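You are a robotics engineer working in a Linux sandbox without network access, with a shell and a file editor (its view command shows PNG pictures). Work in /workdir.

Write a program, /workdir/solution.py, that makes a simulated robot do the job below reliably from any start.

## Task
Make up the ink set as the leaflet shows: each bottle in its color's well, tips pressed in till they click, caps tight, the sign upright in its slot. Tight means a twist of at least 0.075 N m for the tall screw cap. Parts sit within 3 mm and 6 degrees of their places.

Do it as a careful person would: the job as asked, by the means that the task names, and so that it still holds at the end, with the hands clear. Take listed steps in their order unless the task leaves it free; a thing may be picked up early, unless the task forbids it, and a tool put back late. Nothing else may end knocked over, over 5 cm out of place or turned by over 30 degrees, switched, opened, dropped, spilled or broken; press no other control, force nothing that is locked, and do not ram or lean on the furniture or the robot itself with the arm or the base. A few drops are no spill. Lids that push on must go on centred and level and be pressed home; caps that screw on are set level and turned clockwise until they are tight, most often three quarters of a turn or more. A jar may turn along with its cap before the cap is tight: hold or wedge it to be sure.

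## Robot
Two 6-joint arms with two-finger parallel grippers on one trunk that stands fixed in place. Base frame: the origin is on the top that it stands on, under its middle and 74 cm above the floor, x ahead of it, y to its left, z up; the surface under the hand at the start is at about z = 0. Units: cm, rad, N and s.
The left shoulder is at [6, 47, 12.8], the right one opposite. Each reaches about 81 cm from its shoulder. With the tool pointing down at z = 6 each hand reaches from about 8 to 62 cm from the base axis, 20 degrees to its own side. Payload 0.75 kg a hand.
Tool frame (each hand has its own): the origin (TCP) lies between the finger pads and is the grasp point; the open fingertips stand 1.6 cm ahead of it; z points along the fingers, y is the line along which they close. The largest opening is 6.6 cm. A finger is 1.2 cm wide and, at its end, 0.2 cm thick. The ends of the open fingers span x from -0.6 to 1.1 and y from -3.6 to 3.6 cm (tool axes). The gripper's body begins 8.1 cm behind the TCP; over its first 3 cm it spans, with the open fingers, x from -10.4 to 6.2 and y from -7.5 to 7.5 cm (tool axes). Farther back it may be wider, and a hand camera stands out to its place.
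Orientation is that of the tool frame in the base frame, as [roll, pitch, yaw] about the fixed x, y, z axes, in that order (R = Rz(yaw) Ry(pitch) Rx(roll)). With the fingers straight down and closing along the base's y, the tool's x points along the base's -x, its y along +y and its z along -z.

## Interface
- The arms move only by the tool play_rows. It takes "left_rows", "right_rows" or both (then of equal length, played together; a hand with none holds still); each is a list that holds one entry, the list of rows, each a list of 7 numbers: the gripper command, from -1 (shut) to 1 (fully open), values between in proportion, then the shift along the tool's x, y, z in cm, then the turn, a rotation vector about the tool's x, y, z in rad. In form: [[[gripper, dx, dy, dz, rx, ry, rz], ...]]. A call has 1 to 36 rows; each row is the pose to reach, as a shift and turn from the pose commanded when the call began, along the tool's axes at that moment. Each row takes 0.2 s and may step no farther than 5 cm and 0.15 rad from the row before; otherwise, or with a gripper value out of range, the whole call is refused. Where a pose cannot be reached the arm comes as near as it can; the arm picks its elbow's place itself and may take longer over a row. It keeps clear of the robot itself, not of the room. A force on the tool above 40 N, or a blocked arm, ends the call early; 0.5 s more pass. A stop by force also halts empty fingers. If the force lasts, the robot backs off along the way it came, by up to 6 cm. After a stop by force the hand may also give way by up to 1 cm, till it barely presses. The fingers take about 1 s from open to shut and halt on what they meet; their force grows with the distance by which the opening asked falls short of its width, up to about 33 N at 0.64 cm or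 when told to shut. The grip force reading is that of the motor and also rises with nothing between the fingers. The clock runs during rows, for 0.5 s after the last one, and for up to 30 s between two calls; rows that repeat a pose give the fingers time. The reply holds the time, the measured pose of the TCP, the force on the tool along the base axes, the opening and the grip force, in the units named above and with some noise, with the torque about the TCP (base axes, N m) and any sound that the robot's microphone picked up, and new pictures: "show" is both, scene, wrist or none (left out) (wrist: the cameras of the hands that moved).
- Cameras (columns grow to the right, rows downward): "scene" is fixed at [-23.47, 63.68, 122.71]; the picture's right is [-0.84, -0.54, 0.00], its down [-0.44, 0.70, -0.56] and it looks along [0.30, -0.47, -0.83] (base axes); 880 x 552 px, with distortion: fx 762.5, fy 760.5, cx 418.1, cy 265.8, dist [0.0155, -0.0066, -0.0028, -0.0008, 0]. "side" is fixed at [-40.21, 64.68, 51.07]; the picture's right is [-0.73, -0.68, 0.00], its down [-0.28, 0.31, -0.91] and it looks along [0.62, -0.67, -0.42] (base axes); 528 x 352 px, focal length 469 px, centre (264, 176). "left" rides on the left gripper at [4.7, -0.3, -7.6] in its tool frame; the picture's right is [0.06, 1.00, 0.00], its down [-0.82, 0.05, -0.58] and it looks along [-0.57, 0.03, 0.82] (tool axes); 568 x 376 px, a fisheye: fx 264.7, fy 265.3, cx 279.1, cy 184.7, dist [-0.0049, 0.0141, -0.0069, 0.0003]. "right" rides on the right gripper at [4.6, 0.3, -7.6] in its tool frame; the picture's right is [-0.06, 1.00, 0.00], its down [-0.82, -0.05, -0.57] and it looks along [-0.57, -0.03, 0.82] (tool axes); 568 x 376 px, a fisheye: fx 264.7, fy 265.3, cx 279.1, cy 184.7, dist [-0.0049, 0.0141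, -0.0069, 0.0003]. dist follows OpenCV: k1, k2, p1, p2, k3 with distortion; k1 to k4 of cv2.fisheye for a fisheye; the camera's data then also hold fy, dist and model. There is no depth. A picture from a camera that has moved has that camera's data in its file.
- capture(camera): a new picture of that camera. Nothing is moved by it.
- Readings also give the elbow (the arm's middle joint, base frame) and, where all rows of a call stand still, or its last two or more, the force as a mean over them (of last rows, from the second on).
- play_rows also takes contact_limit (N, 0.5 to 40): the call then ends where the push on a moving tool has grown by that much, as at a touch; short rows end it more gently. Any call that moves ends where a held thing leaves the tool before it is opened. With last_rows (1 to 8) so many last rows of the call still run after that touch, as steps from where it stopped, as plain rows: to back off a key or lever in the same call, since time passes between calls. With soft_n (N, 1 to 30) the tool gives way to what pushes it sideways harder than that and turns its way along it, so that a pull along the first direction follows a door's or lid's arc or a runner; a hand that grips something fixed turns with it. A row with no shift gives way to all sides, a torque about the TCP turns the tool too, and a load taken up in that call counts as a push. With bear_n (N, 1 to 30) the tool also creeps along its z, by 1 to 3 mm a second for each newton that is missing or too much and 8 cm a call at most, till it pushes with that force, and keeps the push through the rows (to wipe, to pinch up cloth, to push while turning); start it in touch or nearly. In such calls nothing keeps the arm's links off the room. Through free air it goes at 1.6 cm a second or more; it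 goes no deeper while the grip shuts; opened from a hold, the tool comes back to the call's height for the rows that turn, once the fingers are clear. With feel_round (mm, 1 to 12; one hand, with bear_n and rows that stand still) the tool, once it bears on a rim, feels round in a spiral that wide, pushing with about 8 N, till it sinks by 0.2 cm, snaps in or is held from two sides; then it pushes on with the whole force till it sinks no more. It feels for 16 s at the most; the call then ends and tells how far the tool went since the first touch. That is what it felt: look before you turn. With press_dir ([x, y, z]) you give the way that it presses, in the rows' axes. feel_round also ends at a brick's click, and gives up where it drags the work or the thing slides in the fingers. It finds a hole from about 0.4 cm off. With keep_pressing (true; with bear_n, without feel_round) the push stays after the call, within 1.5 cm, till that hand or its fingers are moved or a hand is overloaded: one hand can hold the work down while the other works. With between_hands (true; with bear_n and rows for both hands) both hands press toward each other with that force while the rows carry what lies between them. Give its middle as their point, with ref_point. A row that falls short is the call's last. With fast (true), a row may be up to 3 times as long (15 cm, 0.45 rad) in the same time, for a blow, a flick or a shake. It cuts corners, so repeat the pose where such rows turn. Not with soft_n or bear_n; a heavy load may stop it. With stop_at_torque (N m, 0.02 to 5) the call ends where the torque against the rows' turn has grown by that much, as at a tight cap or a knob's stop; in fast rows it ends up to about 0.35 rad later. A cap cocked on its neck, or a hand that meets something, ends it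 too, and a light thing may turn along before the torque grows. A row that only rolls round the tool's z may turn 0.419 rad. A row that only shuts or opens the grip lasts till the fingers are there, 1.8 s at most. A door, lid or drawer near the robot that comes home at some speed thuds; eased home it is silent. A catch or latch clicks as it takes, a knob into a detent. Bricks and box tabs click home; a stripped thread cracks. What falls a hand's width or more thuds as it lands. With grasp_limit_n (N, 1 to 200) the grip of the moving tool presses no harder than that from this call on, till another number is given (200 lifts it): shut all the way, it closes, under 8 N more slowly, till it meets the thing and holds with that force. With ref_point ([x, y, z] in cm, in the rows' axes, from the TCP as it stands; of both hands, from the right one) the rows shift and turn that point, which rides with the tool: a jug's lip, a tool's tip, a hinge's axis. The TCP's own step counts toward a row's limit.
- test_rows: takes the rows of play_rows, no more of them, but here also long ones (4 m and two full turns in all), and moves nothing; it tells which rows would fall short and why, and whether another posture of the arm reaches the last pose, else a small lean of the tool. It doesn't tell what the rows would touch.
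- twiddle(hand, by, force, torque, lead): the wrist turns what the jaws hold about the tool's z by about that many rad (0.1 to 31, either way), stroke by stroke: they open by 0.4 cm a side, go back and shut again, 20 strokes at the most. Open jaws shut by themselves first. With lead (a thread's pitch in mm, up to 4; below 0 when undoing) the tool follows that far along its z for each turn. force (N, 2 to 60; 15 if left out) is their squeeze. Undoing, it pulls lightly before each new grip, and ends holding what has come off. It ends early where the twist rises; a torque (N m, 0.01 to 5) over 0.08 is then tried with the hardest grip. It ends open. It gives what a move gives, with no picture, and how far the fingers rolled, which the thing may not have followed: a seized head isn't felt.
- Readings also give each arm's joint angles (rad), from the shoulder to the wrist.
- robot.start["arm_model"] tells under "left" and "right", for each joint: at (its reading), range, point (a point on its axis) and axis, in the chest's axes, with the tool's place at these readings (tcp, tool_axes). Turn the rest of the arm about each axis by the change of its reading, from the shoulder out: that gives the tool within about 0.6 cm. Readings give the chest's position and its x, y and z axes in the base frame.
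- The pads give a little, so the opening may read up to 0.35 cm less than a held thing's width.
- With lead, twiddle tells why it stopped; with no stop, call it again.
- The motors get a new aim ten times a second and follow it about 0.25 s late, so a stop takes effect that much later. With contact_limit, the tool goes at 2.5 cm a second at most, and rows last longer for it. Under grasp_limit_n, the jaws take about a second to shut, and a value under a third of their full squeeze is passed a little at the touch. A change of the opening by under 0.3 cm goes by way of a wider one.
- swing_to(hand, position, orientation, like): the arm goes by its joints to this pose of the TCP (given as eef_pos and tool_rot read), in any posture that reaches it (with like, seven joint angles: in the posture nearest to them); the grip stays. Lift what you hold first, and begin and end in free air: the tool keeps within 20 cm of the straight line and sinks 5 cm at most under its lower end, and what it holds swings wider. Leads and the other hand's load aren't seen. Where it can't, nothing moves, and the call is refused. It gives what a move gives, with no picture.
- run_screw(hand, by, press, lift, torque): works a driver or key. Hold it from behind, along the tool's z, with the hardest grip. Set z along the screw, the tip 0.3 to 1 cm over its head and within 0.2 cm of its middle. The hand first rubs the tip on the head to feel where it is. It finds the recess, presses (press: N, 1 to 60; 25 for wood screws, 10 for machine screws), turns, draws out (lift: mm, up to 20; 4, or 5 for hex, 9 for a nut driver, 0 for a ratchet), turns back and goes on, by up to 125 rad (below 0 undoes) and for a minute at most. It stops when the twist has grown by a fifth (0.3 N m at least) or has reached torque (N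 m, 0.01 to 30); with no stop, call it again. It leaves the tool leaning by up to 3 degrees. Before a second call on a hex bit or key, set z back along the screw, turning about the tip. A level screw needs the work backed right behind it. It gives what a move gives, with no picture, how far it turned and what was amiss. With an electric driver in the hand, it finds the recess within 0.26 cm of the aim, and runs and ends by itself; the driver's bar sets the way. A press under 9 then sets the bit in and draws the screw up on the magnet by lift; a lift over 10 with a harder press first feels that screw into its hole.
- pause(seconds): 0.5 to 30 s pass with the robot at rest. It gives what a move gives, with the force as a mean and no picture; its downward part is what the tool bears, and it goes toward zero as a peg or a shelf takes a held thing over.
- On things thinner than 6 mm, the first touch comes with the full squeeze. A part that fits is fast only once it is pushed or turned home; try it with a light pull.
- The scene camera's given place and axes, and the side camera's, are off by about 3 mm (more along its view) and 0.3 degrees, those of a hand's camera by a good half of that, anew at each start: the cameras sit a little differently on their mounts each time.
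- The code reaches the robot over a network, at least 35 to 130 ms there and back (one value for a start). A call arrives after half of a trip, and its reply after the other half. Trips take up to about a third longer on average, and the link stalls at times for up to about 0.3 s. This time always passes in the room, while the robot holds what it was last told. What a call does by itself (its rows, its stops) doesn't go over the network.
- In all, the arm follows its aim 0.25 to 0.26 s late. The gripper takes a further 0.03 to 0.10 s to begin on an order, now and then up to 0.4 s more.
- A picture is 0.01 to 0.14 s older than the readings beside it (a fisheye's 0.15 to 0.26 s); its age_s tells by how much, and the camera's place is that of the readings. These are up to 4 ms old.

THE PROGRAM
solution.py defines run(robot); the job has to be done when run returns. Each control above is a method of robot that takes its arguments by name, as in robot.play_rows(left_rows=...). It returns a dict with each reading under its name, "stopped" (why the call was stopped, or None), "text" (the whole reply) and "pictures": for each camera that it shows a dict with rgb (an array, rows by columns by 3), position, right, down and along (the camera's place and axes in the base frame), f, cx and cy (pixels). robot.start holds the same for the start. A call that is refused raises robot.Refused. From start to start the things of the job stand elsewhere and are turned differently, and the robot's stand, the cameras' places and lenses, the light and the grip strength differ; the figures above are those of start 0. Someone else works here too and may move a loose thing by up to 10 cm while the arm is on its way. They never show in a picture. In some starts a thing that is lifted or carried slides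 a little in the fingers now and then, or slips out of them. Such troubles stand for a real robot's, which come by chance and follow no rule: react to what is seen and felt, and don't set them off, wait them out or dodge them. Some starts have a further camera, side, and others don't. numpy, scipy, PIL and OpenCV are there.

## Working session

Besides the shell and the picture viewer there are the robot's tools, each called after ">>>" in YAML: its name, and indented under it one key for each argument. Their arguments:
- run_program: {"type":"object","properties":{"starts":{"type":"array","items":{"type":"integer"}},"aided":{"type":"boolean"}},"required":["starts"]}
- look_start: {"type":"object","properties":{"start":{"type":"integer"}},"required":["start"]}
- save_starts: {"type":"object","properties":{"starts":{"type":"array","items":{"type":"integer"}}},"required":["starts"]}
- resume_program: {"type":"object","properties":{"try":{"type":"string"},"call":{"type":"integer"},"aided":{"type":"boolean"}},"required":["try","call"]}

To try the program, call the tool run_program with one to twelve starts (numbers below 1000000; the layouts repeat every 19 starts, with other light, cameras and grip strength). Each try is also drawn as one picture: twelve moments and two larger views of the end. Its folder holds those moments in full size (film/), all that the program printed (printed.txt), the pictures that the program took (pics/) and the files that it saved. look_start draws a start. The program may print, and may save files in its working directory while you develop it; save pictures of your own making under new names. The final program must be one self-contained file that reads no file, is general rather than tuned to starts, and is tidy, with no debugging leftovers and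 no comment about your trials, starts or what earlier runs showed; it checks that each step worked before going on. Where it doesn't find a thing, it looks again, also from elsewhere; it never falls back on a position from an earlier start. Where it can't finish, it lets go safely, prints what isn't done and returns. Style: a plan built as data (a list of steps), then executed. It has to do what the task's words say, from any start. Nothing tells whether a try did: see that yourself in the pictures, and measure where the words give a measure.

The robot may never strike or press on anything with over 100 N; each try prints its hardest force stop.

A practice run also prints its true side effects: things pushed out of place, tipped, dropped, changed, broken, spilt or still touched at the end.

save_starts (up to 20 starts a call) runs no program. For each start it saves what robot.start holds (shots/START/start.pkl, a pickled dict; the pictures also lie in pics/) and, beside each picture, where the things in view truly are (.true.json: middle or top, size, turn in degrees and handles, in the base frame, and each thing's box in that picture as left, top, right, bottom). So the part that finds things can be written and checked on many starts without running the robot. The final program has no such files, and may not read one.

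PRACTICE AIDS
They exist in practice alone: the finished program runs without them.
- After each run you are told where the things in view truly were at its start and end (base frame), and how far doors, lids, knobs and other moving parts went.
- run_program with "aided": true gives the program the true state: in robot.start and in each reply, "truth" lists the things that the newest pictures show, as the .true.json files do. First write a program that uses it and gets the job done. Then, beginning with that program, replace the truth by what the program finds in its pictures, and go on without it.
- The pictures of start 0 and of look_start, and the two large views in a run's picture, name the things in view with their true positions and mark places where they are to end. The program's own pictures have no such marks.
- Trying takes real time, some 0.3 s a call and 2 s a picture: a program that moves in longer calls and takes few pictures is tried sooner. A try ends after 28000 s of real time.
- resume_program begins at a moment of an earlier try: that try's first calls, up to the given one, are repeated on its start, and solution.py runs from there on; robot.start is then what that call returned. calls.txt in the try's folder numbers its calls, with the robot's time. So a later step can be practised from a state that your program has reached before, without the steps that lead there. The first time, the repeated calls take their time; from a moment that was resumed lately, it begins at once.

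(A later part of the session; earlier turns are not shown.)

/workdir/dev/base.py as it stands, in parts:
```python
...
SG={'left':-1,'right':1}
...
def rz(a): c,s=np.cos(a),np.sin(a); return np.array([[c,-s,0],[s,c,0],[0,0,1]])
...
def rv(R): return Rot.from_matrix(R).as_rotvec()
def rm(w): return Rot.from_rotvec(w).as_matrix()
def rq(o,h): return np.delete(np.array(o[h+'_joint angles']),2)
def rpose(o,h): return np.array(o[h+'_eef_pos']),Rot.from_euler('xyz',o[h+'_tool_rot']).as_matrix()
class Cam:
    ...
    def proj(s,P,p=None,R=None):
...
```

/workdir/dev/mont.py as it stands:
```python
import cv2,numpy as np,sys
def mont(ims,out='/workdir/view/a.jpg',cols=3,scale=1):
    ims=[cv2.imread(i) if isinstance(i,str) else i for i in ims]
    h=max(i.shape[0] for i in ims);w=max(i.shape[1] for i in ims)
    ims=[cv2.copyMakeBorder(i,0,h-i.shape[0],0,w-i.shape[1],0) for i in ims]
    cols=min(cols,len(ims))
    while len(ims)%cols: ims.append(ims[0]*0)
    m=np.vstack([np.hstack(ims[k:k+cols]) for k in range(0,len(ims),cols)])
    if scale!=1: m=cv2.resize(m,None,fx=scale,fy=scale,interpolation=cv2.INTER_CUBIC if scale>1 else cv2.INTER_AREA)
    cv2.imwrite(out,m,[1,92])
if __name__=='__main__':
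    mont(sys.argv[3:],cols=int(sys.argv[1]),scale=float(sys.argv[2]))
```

View /workdir/view/a.jpg

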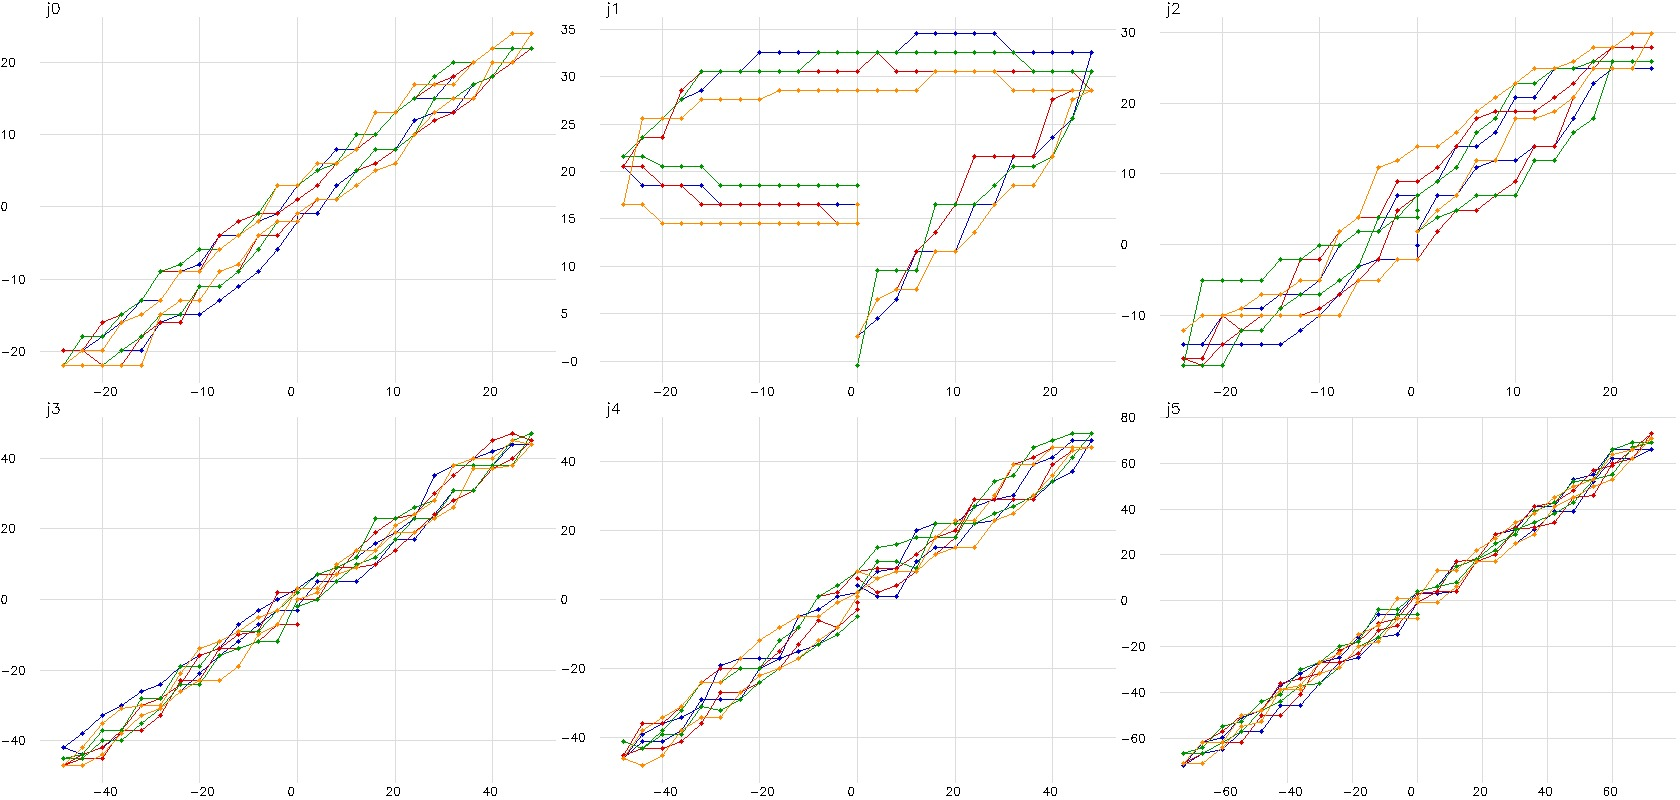

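```bash
cd /workdir/dev; cat > tray0.py <<'E'
from base import *
from scipy.optimize import least_squares
from mont import mont
NAMES=['red','orange','yellow','green','blue','purple']
HUE=[356,22,52,130,222,268]
WXY=np.array([[-3.5,7],[-3.5,0],[-3.5,-7],[3.5,7],[3.5,0],[3.5,-7]])
def classes(rgb):
    hsv=cv2.cvtColor(cv2.GaussianBlur(rgb.astype(np.float32)/255,(0,0),1),cv2.COLOR_RGB2HSV)
    return [((np.abs((hsv[...,0]-h+180)%360-180)<w)&(hsv[...,1]>s)&(hsv[...,2]>.1)).astype(np.float32) for h,w,s in zip(HUE,[12,9,11,35,18,22],[.5,.6,.6,.4,.5,.4])]
def samp(im,uv):
    sh=uv.shape[:-1];u=uv.reshape(sh[0],-1,2).astype(np.float32)
    return cv2.remap(im,u[...,0],u[...,1],cv2.INTER_LINEAR).reshape(sh+im.shape[2:])
def edges(c,C,G,n=8):
    # returns for every sample: well, side normal, along, outer?, top?
    out=[]
    for k in range(6):
        ctr=np.r_[C+WXY[k],0]
        for nx in ([1,0,0],[-1,0,0],[0,1,0],[0,-1,0]):
            nx=np.array(nx,float);d=(c.p-ctr)@nx
            for t in np.linspace(-1.5,1.5,n): out.append([k,*nx[:2],t,1,d<G[0]])
            for t in np.linspace(-1.2,1.2,n): out.append([k,*nx[:2],t,0,d>G[1]])
    return np.array(out,float)
def pts(E,C,G):
    r=np.where(E[:,4]>0,G[0],G[1]);T=np.c_[-E[:,2],E[:,1]]
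    return np.c_[C+WXY[E[:,0].astype(int)]+E[:,1:3]*r[:,None]+T*E[:,3:4],np.where(E[:,5]>0,G[3],G[2])],np.c_[T,T[:,0]*0]
def measure(c,C,G,cl,rng):
    E=edges(c,C,G);P,T=pts(E,C,G);uv=c.proj(P);t=c.proj(P+T*.01)-uv;t/=np.linalg.norm(t,axis=1)[:,None]
    n=np.c_[-t[:,1],t[:,0]]*np.where(E[:,4]>0,1,-1)[:,None]
    s=np.arange(-rng-3,rng+3.1,.5);U=uv[:,None]+n[:,None]*s[None,:,None]
    f=samp(c.mn,U);g=f[:,2:]-f[:,:-2];K=np.zeros_like(f);A=samp(sum(cl),U)
    for k in range(6): m=E[:,0]==k;K[m]=samp(cl[k],U[m])
    g0=g[:,5:-5];sc=g0*(K[:,2:-10]>.5)*(A[:,12:]<.5)*(f[:,12:]>50)*(g0>=g[:,4:-6])*(g0>=g[:,6:-4])
    j=sc.argmax(1);i=np.arange(len(j));ok=sc[i,j]>5;j=j+5
    d=s[j+1]+.5*.5*(g[i,j-1]-g[i,j+1])/(g[i,j-1]-2*g[i,j]+g[i,j+1]-1e-6)
    return E[ok],(uv+n*d[:,None])[ok],n[ok]
def fit(c,C,G,piv):
    cl=classes(c.rgb);c.mn=cv2.GaussianBlur(c.rgb.astype(np.float32),(0,0),.7).min(2)
    E=edges(c,C,G,3);E[:,5]=1;P,_=pts(E,C,[1.7,1.7,G[2],G[3]]);b=[cv2.GaussianBlur(x,(0,0),2.5) for x in cl]
    g=np.radians(np.arange(-9,9.1,.75));W=np.stack(np.meshgrid(g,g,np.radians([-4,-2,0,2,4])),-1).reshape(-1,3)
    Rs=c.R@rm(W);X=np.einsum('pi,wij->wpj',P-c.p,Rs);U=c.proj(X,np.zeros(3),np.eye(3))
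    sc=sum(samp(b[k],U[:,E[:,0]==k]).sum(1) for k in range(6));c.R=Rs[sc.argmax()]
    for rng in (8,6,4,3,2):
        E,uv,n=measure(c,C,G,cl,rng);P,_=pts(E,C,G)
        if len(E)<40: return None
        r=least_squares(lambda x:np.r_[((c.proj(P,c.p+x[:3],rm(x[3:])@c.R)-uv)*n).sum(1),x[:3]*.1],np.zeros(6),loss='cauchy',f_scale=rng/5)
        c.p=c.p+r.x[:3];c.R=rm(r.x[3:])@c.R
    return E,uv,n,np.median(np.abs(r.fun))
if __name__=='__main__':
  G=np.array([1.9,1.55,2.7,4.1])
  V=[]
  for r in ('004_start0','004_start9'):
    for t,h,p,R,o in pickle.load(open(f'../runs/{r}/log.pkl','rb')):
        if t=='view': V.append([r,h,p,R,o,Cam(o['pictures'][h]),None])
  C=np.array([30.,0])
  for it in range(3):
    for v in V: v[6]=fit(v[5],C,G,None)
    H=np.zeros((4,4));b=np.zeros(4)
    for v in V:
        if v[6] is None: continue
        c=v[5];E,uv,n,_=v[6]
        f=lambda x:((c.proj(pts(E,C,G+x[6:])[0],c.p+x[:3],rm(x[3:6])@c.R)-uv)*n).sum(1)
        r=f(np.zeros(10));J=np.array([(f(e*1e-4)-r)/1e-4 for e in np.eye(10)]).T;w=1/(1+(r/.5)**2)
        A=J.T@(J*w[:,None]);g=J.T@(r*w);S=A[6:,:6]@np.linalg.inv(A[:6,:6]);H+=A[6:,6:]-S@A[:6,6:];b+=g[6:]-S@g[:6]
    H[2,2]+=1e12;G=G-np.linalg.solve(H,b)*1.3;print(G,np.mean([v[6][3] for v in V if v[6]]))
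  pickle.dump([(v[0],v[1],v[2],v[3],{k:x for k,x in v[4].items() if k!='pictures'},Cam(v[4]['pictures'][v[1]]).p,Cam(v[4]['pictures'][v[1]]).R,v[5].p,v[5].R,len(v[6][0]),v[6][3]) for v in V if v[6]],open('poses.pkl','wb'))
  ims=[]
  for v in V[::16]:
    im=v[5].rgb[...,::-1].copy()
    if v[6]:
        for u in v[5].proj(pts(v[6][0],C,G)[0]): im[int(round(u[1]))%376,int(round(u[0]))%568]=255
    ims.append(im)
  mont(ims)
  for v in V[::3]:
    if not v[6]: print('none');continue
    h=v[1];c0=Cam(v[4]['pictures'][h]);c=v[5];pm,Rm=rpose(v[4],h);D=c.R@c0.R.T;q=rq(v[4],h);A=rz(SG[h]*q[0])
    print(h[0],q.round(2),A.T@(c.p+D@(pm-c0.p)-pm),np.degrees(A.T@rv(D)).round(2),len(v[6][0]),round(v[6][3],2))
E
time python3 tray0.py
```

```text
[1.874 1.545 2.7   3.99 ] 0.35080265705368624
[1.857 1.537 2.7   3.774] 0.3666835495153709
[1.849 1.52  2.7   3.443] 0.35005354725588766
l [ 0.92  0.74  0.74  0.25  1.63 -0.04] [ 1.134  0.249 -0.776] [ 1.47  0.04 -0.61] 111 0.22
l [0.87 0.59 0.97 0.39 1.61 1.21] [ 0.41   0.458 -1.477] [-0.05 -2.75 -0.24] 173 0.36
l [ 1.06  0.66  0.83  0.05  1.65 -1.04] [ 1.301  0.086 -0.515] [ 1.22  0.69 -0.9 ] 135 0.33
l [ 0.9   0.52  1.2   0.34  1.41 -0.01] [ 0.842  0.208 -1.138] [ 0.85 -1.32 -0.89] 156 0.42
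l [1.03 0.69 0.6  0.09 1.85 1.06] [ 0.707  0.246 -1.122] [ 0.65 -1.67 -0.31] 224 0.44
l [ 1.03  0.62  0.98  0.08  1.54 -0.14] [ 0.944  0.123 -0.991] [ 0.87 -1.61 -0.88] 135 0.36
l [ 0.88  0.52  0.92  0.3   1.73 -0.22] [ 1.347  0.45  -0.829] [ 0.22  0.03 -0.25] 177 0.23
l [1.   0.17 1.51 0.12 1.18 1.2 ] [ 0.535 -0.329 -0.762] [ 2.9  -1.79 -0.7 ] 219 0.33
r [ 1.16  0.78  0.67 -0.12  1.73  0.44] [ 0.711  0.563 -0.717] [ 2.77 -5.36 -1.85] 150 0.32
r [ 1.14  0.66  0.91 -0.04  1.65  1.02] [ 0.77   0.865 -0.685] [ 1.83 -4.88 -2.9 ] 162 0.38
r [ 1.13  0.75  0.55 -0.06  1.94  0.37] [ 1.017 -1.112 -0.443] [ 9.36 -3.22 -2.02] 239 0.47
r [ 1.21  0.77  0.6  -0.22  1.88  0.73] [ 0.584  0.84  -0.972] [ 1.6  -5.68 -1.28] 170 0.29
r [ 1.23  0.54  1.01 -0.22  1.54 -1.03] [ 0.885  0.691 -0.462] [ 3.52 -4.6  -2.21] 134 0.35
r [ 1.3   0.62  0.99 -0.22  1.56 -0.27] [ 1.01   0.989 -0.716] [ 2.14 -4.63 -2.52] 105 0.35
r [1.   0.64 0.87 0.02 1.64 1.19] [ 0.868  0.225 -0.691] [ 4.69 -3.58 -3.16] 161 0.39
r [ 1.37  0.56  1.06 -0.34  1.54 -0.8 ] [ 1.555  1.232 -0.725] [ 1.63 -2.22 -2.67] 107 0.22
l [ 0.92  0.72  0.76  0.25  1.62 -0.04] [ 0.8    0.226 -0.263] [ 0.01 -0.01  1.19] 115 0.2
l [0.87 0.59 0.97 0.38 1.61 1.2 ] [ 0.3    0.377 -0.866] [-1.63 -2.42  1.45] 178 0.36
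l [ 1.06  0.66  0.83  0.05  1.65 -1.03] [ 1.1    0.152 -0.07 ] [-0.22  0.94  0.72] 128 0.26
l [ 0.9   0.53  1.19  0.34  1.41 -0.01] [ 0.661  0.232 -0.564] [-0.6  -0.9   1.12] 164 0.29
l [1.03 0.69 0.59 0.09 1.86 1.06] [ 0.484 -0.004 -0.695] [-0.76 -1.58  1.08] 239 0.44
l [ 1.03  0.61  0.99  0.08  1.54 -0.13] [ 0.712  0.15  -0.592] [-1.18 -1.07  0.65] 136 0.31
l [ 0.88  0.53  0.91  0.3   1.74 -0.22] [ 0.933  0.312 -0.248] [-0.53 -0.23  1.2 ] 190 0.31
l [1.   0.17 1.51 0.12 1.18 1.2 ] [ 0.382 -0.527 -0.334] [ 1.08 -1.91  1.37] 225 0.28
r [ 1.15  0.78  0.67 -0.11  1.73  0.44] [ 0.433 -0.798 -1.05 ] [-0.38  1.96  1.46] 133 0.3
r [ 1.14  0.66  0.91 -0.04  1.65  1.01] [ 0.263 -0.83  -1.011] [-1.85  0.57  1.35] 162 0.41
r [ 1.13  0.74  0.56 -0.06  1.92  0.38] [ 0.141 -2.157 -1.118] [5.05 0.54 1.14] 209 0.48
r [ 1.21  0.76  0.62 -0.21  1.87  0.73] [-0.036 -0.485 -1.005] [-2.36 -0.15  1.19] 152 0.34
r [ 1.23  0.54  1.01 -0.22  1.53 -1.03] [ 0.1   -0.733 -1.151] [0.41 2.25 1.07] 142 0.5
r [ 1.3   0.62  0.99 -0.22  1.56 -0.27] [ 0.194 -0.336 -0.873] [-1.63  2.47  0.54] 103 0.33
r [1.   0.64 0.87 0.02 1.64 1.19] [ 0.971 -1.895 -1.237] [3.52 4.02 1.23] 139 0.34
r [ 1.37  0.56  1.07 -0.34  1.54 -0.8 ] [-0.086 -0.157 -1.144] [-2.56  1.82  0.56] 120 0.26
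real	0m50.205s
user	0m46.137s
sys	0m4.307s
```

View /workdir/view/a.jpg

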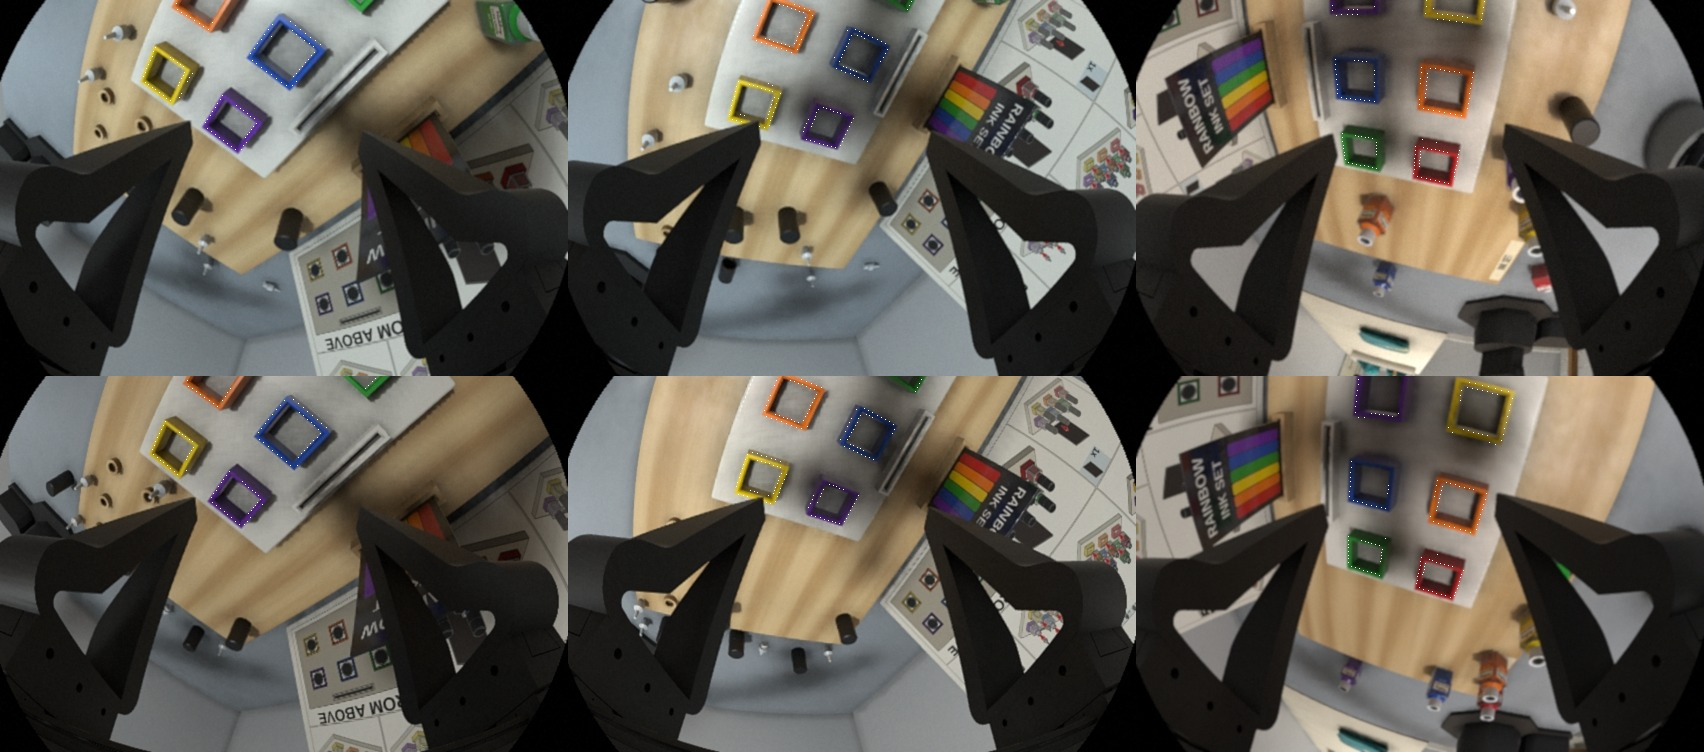

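```bash
cd /workdir/dev; sed -i 's/n=np.c_\[-t\[:,1\],t\[:,0\]\]/n=np.c_[t[:,1],-t[:,0]]/' tray0.py; sed -i 's/G=np.array(\[1.9,1.55,2.7,4.1\])/G=np.array([1.9,1.52,2.7,4.1])/' tray0.py; time python3 tray0.py
```

```text
[1.838 1.562 2.7   3.939] 0.2382322418729995
[1.762 1.619 2.7   3.88 ] 0.2512564202790619
[1.699 1.667 2.7   3.912] 0.2531644104184657
l [ 0.92  0.74  0.74  0.25  1.63 -0.04] [ 0.3   -0.325 -0.709] [ 4.59 -7.21 -0.22] 51 0.22
l [0.87 0.59 0.97 0.39 1.61 1.21] [ 1.223  0.318 -1.505] [ 2.57  1.53 -0.45] 104 0.25
l [ 1.06  0.66  0.83  0.05  1.65 -1.04] [ 1.338  0.488 -1.559] [ 0.94  1.22 -1.09] 107 0.18
l [ 0.9   0.52  1.2   0.34  1.41 -0.01] [ 2.291  0.358 -1.753] [ 0.13  5.67 -0.63] 70 0.29
l [1.03 0.69 0.6  0.09 1.85 1.06] [ 0.785 -4.554 -1.781] [18.84 -3.43  0.56] 106 0.43
l [ 1.03  0.62  0.98  0.08  1.54 -0.14] [-1.347  4.734  0.293] [-15.49  -1.36   0.12] 42 0.26
l [ 0.88  0.52  0.92  0.3   1.73 -0.22] [-2.48   3.217 -3.908] [-11.14 -15.98   1.51] 67 0.18
l [1.   0.17 1.51 0.12 1.18 1.2 ] [ 3.408  4.171 -2.711] [-14.6    7.62  -1.04] 118 0.28
r [ 1.16  0.78  0.67 -0.12  1.73  0.44] [ 2.792 -2.46  -2.1  ] [19.32  5.87 -4.23] 78 0.3
r [ 1.14  0.66  0.91 -0.04  1.65  1.02] [ 0.851  0.266 -0.124] [ 4.68 -4.57 -2.94] 64 0.16
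r [ 1.13  0.75  0.55 -0.06  1.94  0.37] [ 0.194  0.04  -2.493] [ 4.67 -6.78 -1.94] 122 0.28
r [ 1.21  0.77  0.6  -0.22  1.88  0.73] [ 1.304 -2.19  -1.312] [14.24 -1.23 -1.79] 91 0.23
r [ 1.23  0.54  1.01 -0.22  1.54 -1.03] [ 3.886  0.616 -1.121] [ 2.82  7.95 -0.98] 79 0.27
r [ 1.3   0.62  0.99 -0.22  1.56 -0.27] [ 0.824  2.262 -4.075] [-18.63 -11.33  -1.22] 47 0.1
r [1.   0.64 0.87 0.02 1.64 1.19] [ 1.561  0.364 -0.822] [ 1.59 -0.06 -3.49] 97 0.27
none
l [ 0.92  0.72  0.76  0.25  1.62 -0.04] [ 3.562 -1.453 -0.342] [ 8.75 12.19  0.75] 70 0.17
l [0.87 0.59 0.97 0.38 1.61 1.2 ] [ 1.308  0.313 -0.892] [0.64 2.46 1.09] 115 0.36
l [ 1.06  0.66  0.83  0.05  1.65 -1.03] [ 2.287  0.237 -1.6  ] [-0.69  5.07 -0.94] 77 0.23
l [ 0.9   0.53  1.19  0.34  1.41 -0.01] [ 0.602 -0.275 -0.488] [ 3.16 -4.56  1.55] 81 0.12
l [1.03 0.69 0.59 0.09 1.86 1.06] [0.764 0.187 0.403] [-0.73 -1.1   1.17] 119 0.25
l [ 1.03  0.61  0.99  0.08  1.54 -0.13] [ 0.74   0.029 -0.233] [ 0.69 -2.68  1.2 ] 62 0.13
l [ 0.88  0.53  0.91  0.3   1.74 -0.22] [ 1.136  0.723 -1.293] [-0.67  0.38  0.62] 128 0.25
l [1.   0.17 1.51 0.12 1.18 1.2 ] [ 2.663 -1.18  -1.266] [3.53 5.37 1.  ] 91 0.24
r [ 1.15  0.78  0.67 -0.11  1.73  0.44] [ 2.041 -2.97  -2.617] [12.2  10.52 -0.1 ] 84 0.27
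r [ 1.14  0.66  0.91 -0.04  1.65  1.01] [ 0.388 -1.131 -0.486] [-0.76  1.01  1.02] 82 0.17
r [ 1.13  0.74  0.56 -0.06  1.92  0.38] [ 3.667 -4.653 -2.938] [14.66 13.31  0.76] 116 0.35
r [ 1.21  0.76  0.62 -0.21  1.87  0.73] [ 5.787 -4.572 -2.135] [18.92 29.08  1.26] 55 0.34
r [ 1.23  0.54  1.01 -0.22  1.53 -1.03] [ 0.838 -1.245 -1.52 ] [1.02 6.81 1.34] 100 0.28
none
r [1.   0.64 0.87 0.02 1.64 1.19] [ 0.815 -0.968 -1.239] [-3.67  3.69  1.02] 78 0.28
r [ 1.37  0.56  1.07 -0.34  1.54 -0.8 ] [ 6.682 -0.354 -2.002] [ 0.38 35.8  -6.41] 55 0.28
real	0m46.772s
user	0m43.256s
sys	0m3.794s
```

```bash
cd /workdir/dev; sed -i 's/n=np.c_\[t\[:,1\],-t\[:,0\]\]/n=np.c_[-t[:,1],t[:,0]]/' tray0.py; python3 -c "
from tray0 import *
L=pickle.load(open('../runs/003_start8/log.pkl','rb'))
ims=[]
for i,box in ((1,(130,0,410,200)),(2,(100,100,380,300))):
    c=Cam(L[i][3]['pictures']['left']);C=np.array([35.,0]);G=np.array([1.9,1.52,2.7,4.1]);E,uv,n,e=fit(c,C,G,0);print(len(E),e,c.p)
    im=cv2.resize(c.rgb[...,::-1],None,fx=3,fy=3,interpolation=cv2.INTER_CUBIC)
    for u in c.proj(pts(edges(c,C,G),C,G)[0]): cv2.circle(im,tuple(np.round(u*3+1).astype(int)),1,(255,0,255),-1)
    for u in uv: cv2.circle(im,tuple(np.round(u*3+1).astype(int)),1,(255,255,0),-1)
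    ims.append(im[box[1]*3:box[3]*3,box[0]*3:box[2]*3])
mont(ims)
"
```

```text
139 0.34570941174523406 [26.789  1.043 19.611]
122 0.29330151769805723 [24.591  6.731 16.437]
```

View /workdir/view/a.jpg

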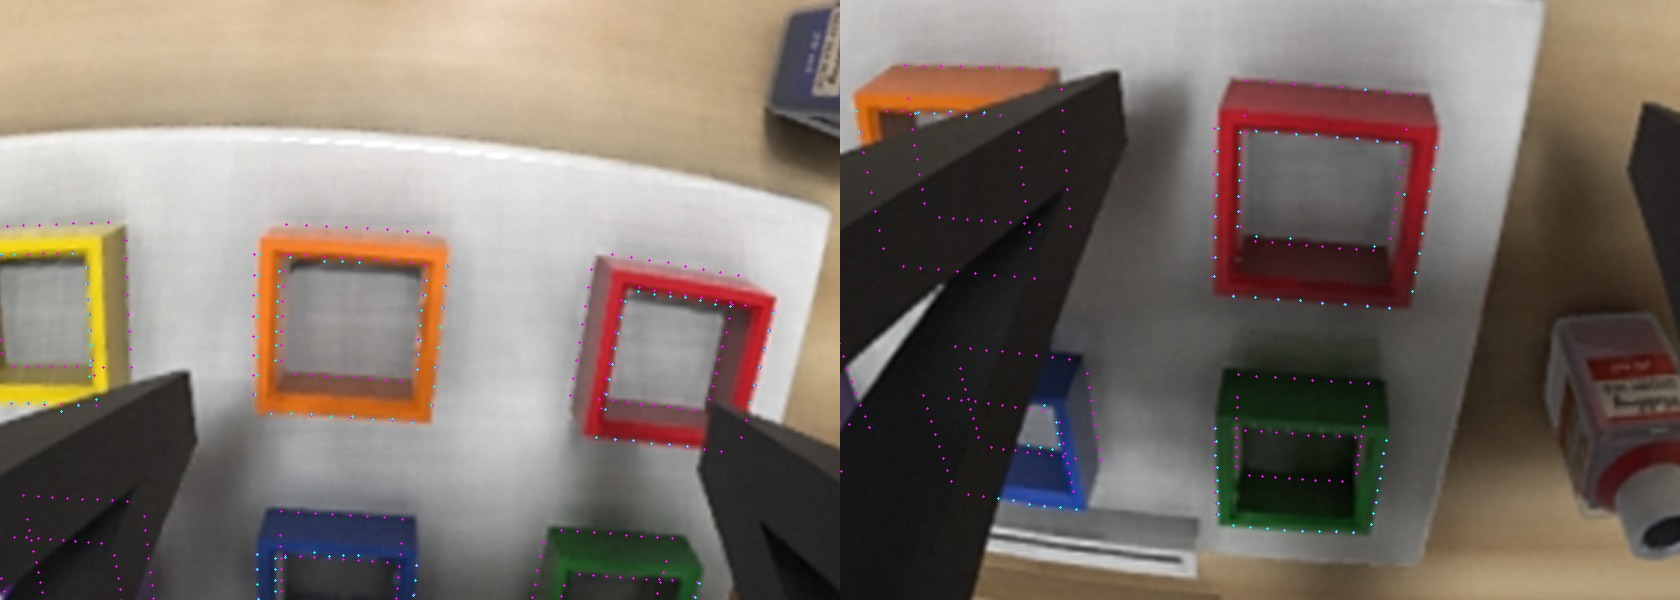

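```bash
cd /workdir/dev; cat > tray1.py <<'E'
from base import *
from mont import mont
from tray0 import samp,WXY,HUE
import colorsys
def unit(v): return v/np.linalg.norm(v,axis=-1,keepdims=True)
HD=[unit(np.array(colorsys.hsv_to_rgb(h/360,1,1))-np.mean(colorsys.hsv_to_rgb(h/360,1,1))) for h in HUE]
def prep(c):
    c.im=cv2.GaussianBlur(c.rgb.astype(np.float32),(0,0),.8)
def hsv(x): 
    return cv2.cvtColor(x.reshape(1,-1,3).astype(np.float32),cv2.COLOR_RGB2HSV).reshape(x.shape)
def ishue(x,h,w,s):
    a=hsv(x);return (np.abs((a[...,0]-h+180)%360-180)<w)&(a[...,1]>s)&(a[...,2]>22)
def pale(x): a=hsv(x);return (a[...,1]<.33)&(a[...,2]>60)
def wood(x): return ishue(x,35,13,.22)&(x[...,0]>55)
def table(x): return (x[...,2]>x[...,0]*.8)&(x[...,2]>55)&(x[...,2]<x[...,0]*1.6)
HW=[14,10,12,35,18,22]
# G: 0 wout,1 win,2 ztray,3 zwell, 4 tx+,5 tx-,6 ty+,7 ty-, 8 bx+,9 bx-,10 by+,11 by-,12 zboard
G0=np.array([1.85,1.52,2.7,4.1,8.2,8.2,10.7,10.7,17,17,31,31,1.2,7.,7.])
DIRS=np.array([[1,0,0],[-1,0,0],[0,1,0],[0,-1,0.]])
def frame(eye,ctr,ext,z0,z1,step,sgn=1,ext0=None,z=None):
    P=[];N=[];M=[]
    for i,d in enumerate(DIRS):
        j=2 if i<2 else 0;t=np.linspace(-ext0[j+1]+.35,ext0[j]-.35,int((ext0[j]+ext0[j+1])/step))
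        out=((eye-ctr)@d-ext0[i])*sgn
        p=ctr+d*ext[i]+t[:,None]*DIRS[j]+[0,0,z0 if out>0 else z1]
        n=unit(np.cross(DIRS[j],p-eye));n*=np.sign(n@d*sgn)[:,None];P.append(p);N.append(n)
        wid=out/np.hypot(out,eye[2]-3)*1.4*265/np.linalg.norm(p-eye,axis=1);M.append(wid)
    return np.vstack(P),np.vstack(N),np.concatenate(M)
def model(c,C,G):
    out=[];C=np.r_[C,0]
    for k in range(6):
        w=C+np.r_[WXY[k]*G[13:15]/7,0]
        for g,s in((0,1),(1,-1)):
            out.append((*frame(c.p,w,[G[g]]*4,G[2],G[3],.45,s,[G0[g]]*4),HD[k],lambda x,k=k:ishue(x,HUE[k],HW[k],.4),pale))
    out.append((*frame(c.p,C,G[4:8],G[12],G[2],.8,1,G0[4:8]),unit(np.array([-.8,0,1])),pale,wood))
    out.append((*frame(c.p,C,G[8:12],G[12]-1.2,G[12],1.2,1,G0[8:12]),unit(np.array([1,0,-1.])),wood,table))
    return out
def measure(c,P,N,u,ins,outs,rng):
    uv=c.proj(P);d=(c.proj(P+N*.01)-uv)*100;k=np.linalg.norm(d,axis=1);n=d/k[:,None]
    s=np.arange(-rng-3,rng+3.1,.5);X=samp(c.im,uv[:,None]+n[:,None]*s[None,:,None]);f=X@u;g=f[:,:-2]-f[:,2:]
    g0=g[:,5:-5];sc=g0*ins(X[:,2:-10])*outs(X[:,12:])*(g0>=g[:,4:-6])*(g0>=g[:,6:-4])
    j=sc.argmax(1);i=np.arange(len(j));ok=sc[i,j]>3;j=j+5
    e=s[j+1]+.25*(g[i,j-1]-g[i,j+1])/(g[i,j-1]-2*g[i,j]+g[i,j+1]-1e-6)
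    return ok,e,k,uv+n*e[:,None]
def fit(c,C,G,rngs=(8,6,4,3,2,2)):
    for rng in rngs:
        M=model(c,C,G);A=[measure(c,m[0],m[1],*m[3:],rng) for m in M]
        P,N,wid=[np.concatenate([m[i] for m in M]) for i in range(3)];ok,e,k,uv=[np.concatenate([m[i] for m in A]) for i in range(4)]
        ok&=(wid<.7)|(wid>5)
        if ok.sum()<30: return None
        J=(np.c_[N,np.cross(P-c.p,N)]*k[:,None])[ok];x=np.zeros(6)
        for it in range(6):
            r=e[ok]-J@x;w=1/(1+(r/(rng/4))**2);x=np.linalg.solve(J.T@(J*w[:,None])+np.diag([1,1,1,100,100,100]),J.T@(w*e[ok]))
        eye=c.p;c.p=c.p-x[:3];c.R=rm(-x[3:])@c.R
    c.dbg=(P,uv,ok);c.cov=np.linalg.inv(J.T@(J*w[:,None]))*.25
    p=c.p;c.p=eye
    JG=np.array([((np.concatenate([m[0] for m in model(c,C,G+d)])-P)*N).sum(1)*k for d in np.eye(len(G))]).T[ok];c.p=p
    return np.c_[J,JG],r,w
if __name__=='__main__':
  import tray0
  G=G0.copy();V=[];C=np.array([30.,0])
  for r in ('004_start0','004_start9'):
    for t,h,p,R,o in pickle.load(open(f'../runs/{r}/log.pkl','rb')):
        if t=='view': c=Cam(o['pictures'][h]);prep(c);tray0.fit(c,C,G[:4],0);V.append([r,h,p,R,o,c,None])
  for it in range(4):
    H=np.eye(len(G))*10;b=G*0
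    for v in V:
        v[6]=fit(v[5],C,G,(8,6,6) if it<2 else (4,2))
        if v[6] is None: continue
        J,r,w=v[6];A=J.T@(J*w[:,None]);g=J.T@(r*w);S=A[6:,:6]@np.linalg.inv(A[:6,:6]);H+=A[6:,6:]-S@A[:6,6:];b+=g[6:]-S@g[:6]
    H[12,12]+=1e12;H[14,14]+=1e12;G=G+np.linalg.solve(H,b)*1.2;print(G,np.mean([np.median(abs(v[6][1])) for v in V if v[6]]))
  pickle.dump([(v[0],v[1],v[2],v[3],{k:x for k,x in v[4].items() if k!='pictures'},Cam(v[4]['pictures'][v[1]]).p,Cam(v[4]['pictures'][v[1]]).R,v[5].p,v[5].R,v[5].cov,np.median(abs(v[6][1]))) for v in V if v[6]],open('poses.pkl','wb'))
  ims=[]
  for v in V[5::24]:
    c=v[5];im=cv2.resize(c.rgb[...,::-1],None,fx=1.5,fy=1.5,interpolation=cv2.INTER_CUBIC);P,uv,ok=c.dbg
    for u,o in zip(c.proj(P),ok): cv2.circle(im,tuple(np.round(u*1.5+.25).astype(int)),1,(255,255,0) if o else (255,0,255),-1)
    ims.append(im)
  mont(ims,cols=2)
E
time python3 tray1.py
```

```text
[ 1.845  1.489  3.11   4.587  8.672  7.195 10.623 10.627 17.295 16.233 31.049 31.144  1.2    6.797  7.   ] 0.5953034916920797
[ 1.849  1.491  3.185  4.703  8.688  7.338 10.658 10.659 17.432 16.318 31.3   31.329  1.2    6.804  7.   ] 0.2435428953866601
[ 1.851  1.491  3.127  4.68   8.689  7.342 10.675 10.677 17.423 16.294 31.263 31.283  1.2    6.804  7.   ] 0.18024411274958477
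[ 1.851  1.491  3.113  4.682  8.692  7.344 10.684 10.686 17.425 16.296 31.268 31.284  1.2    6.804  7.   ] 0.1680255145015713
real	0m39.911s
user	0m38.302s
sys	0m1.750s
```

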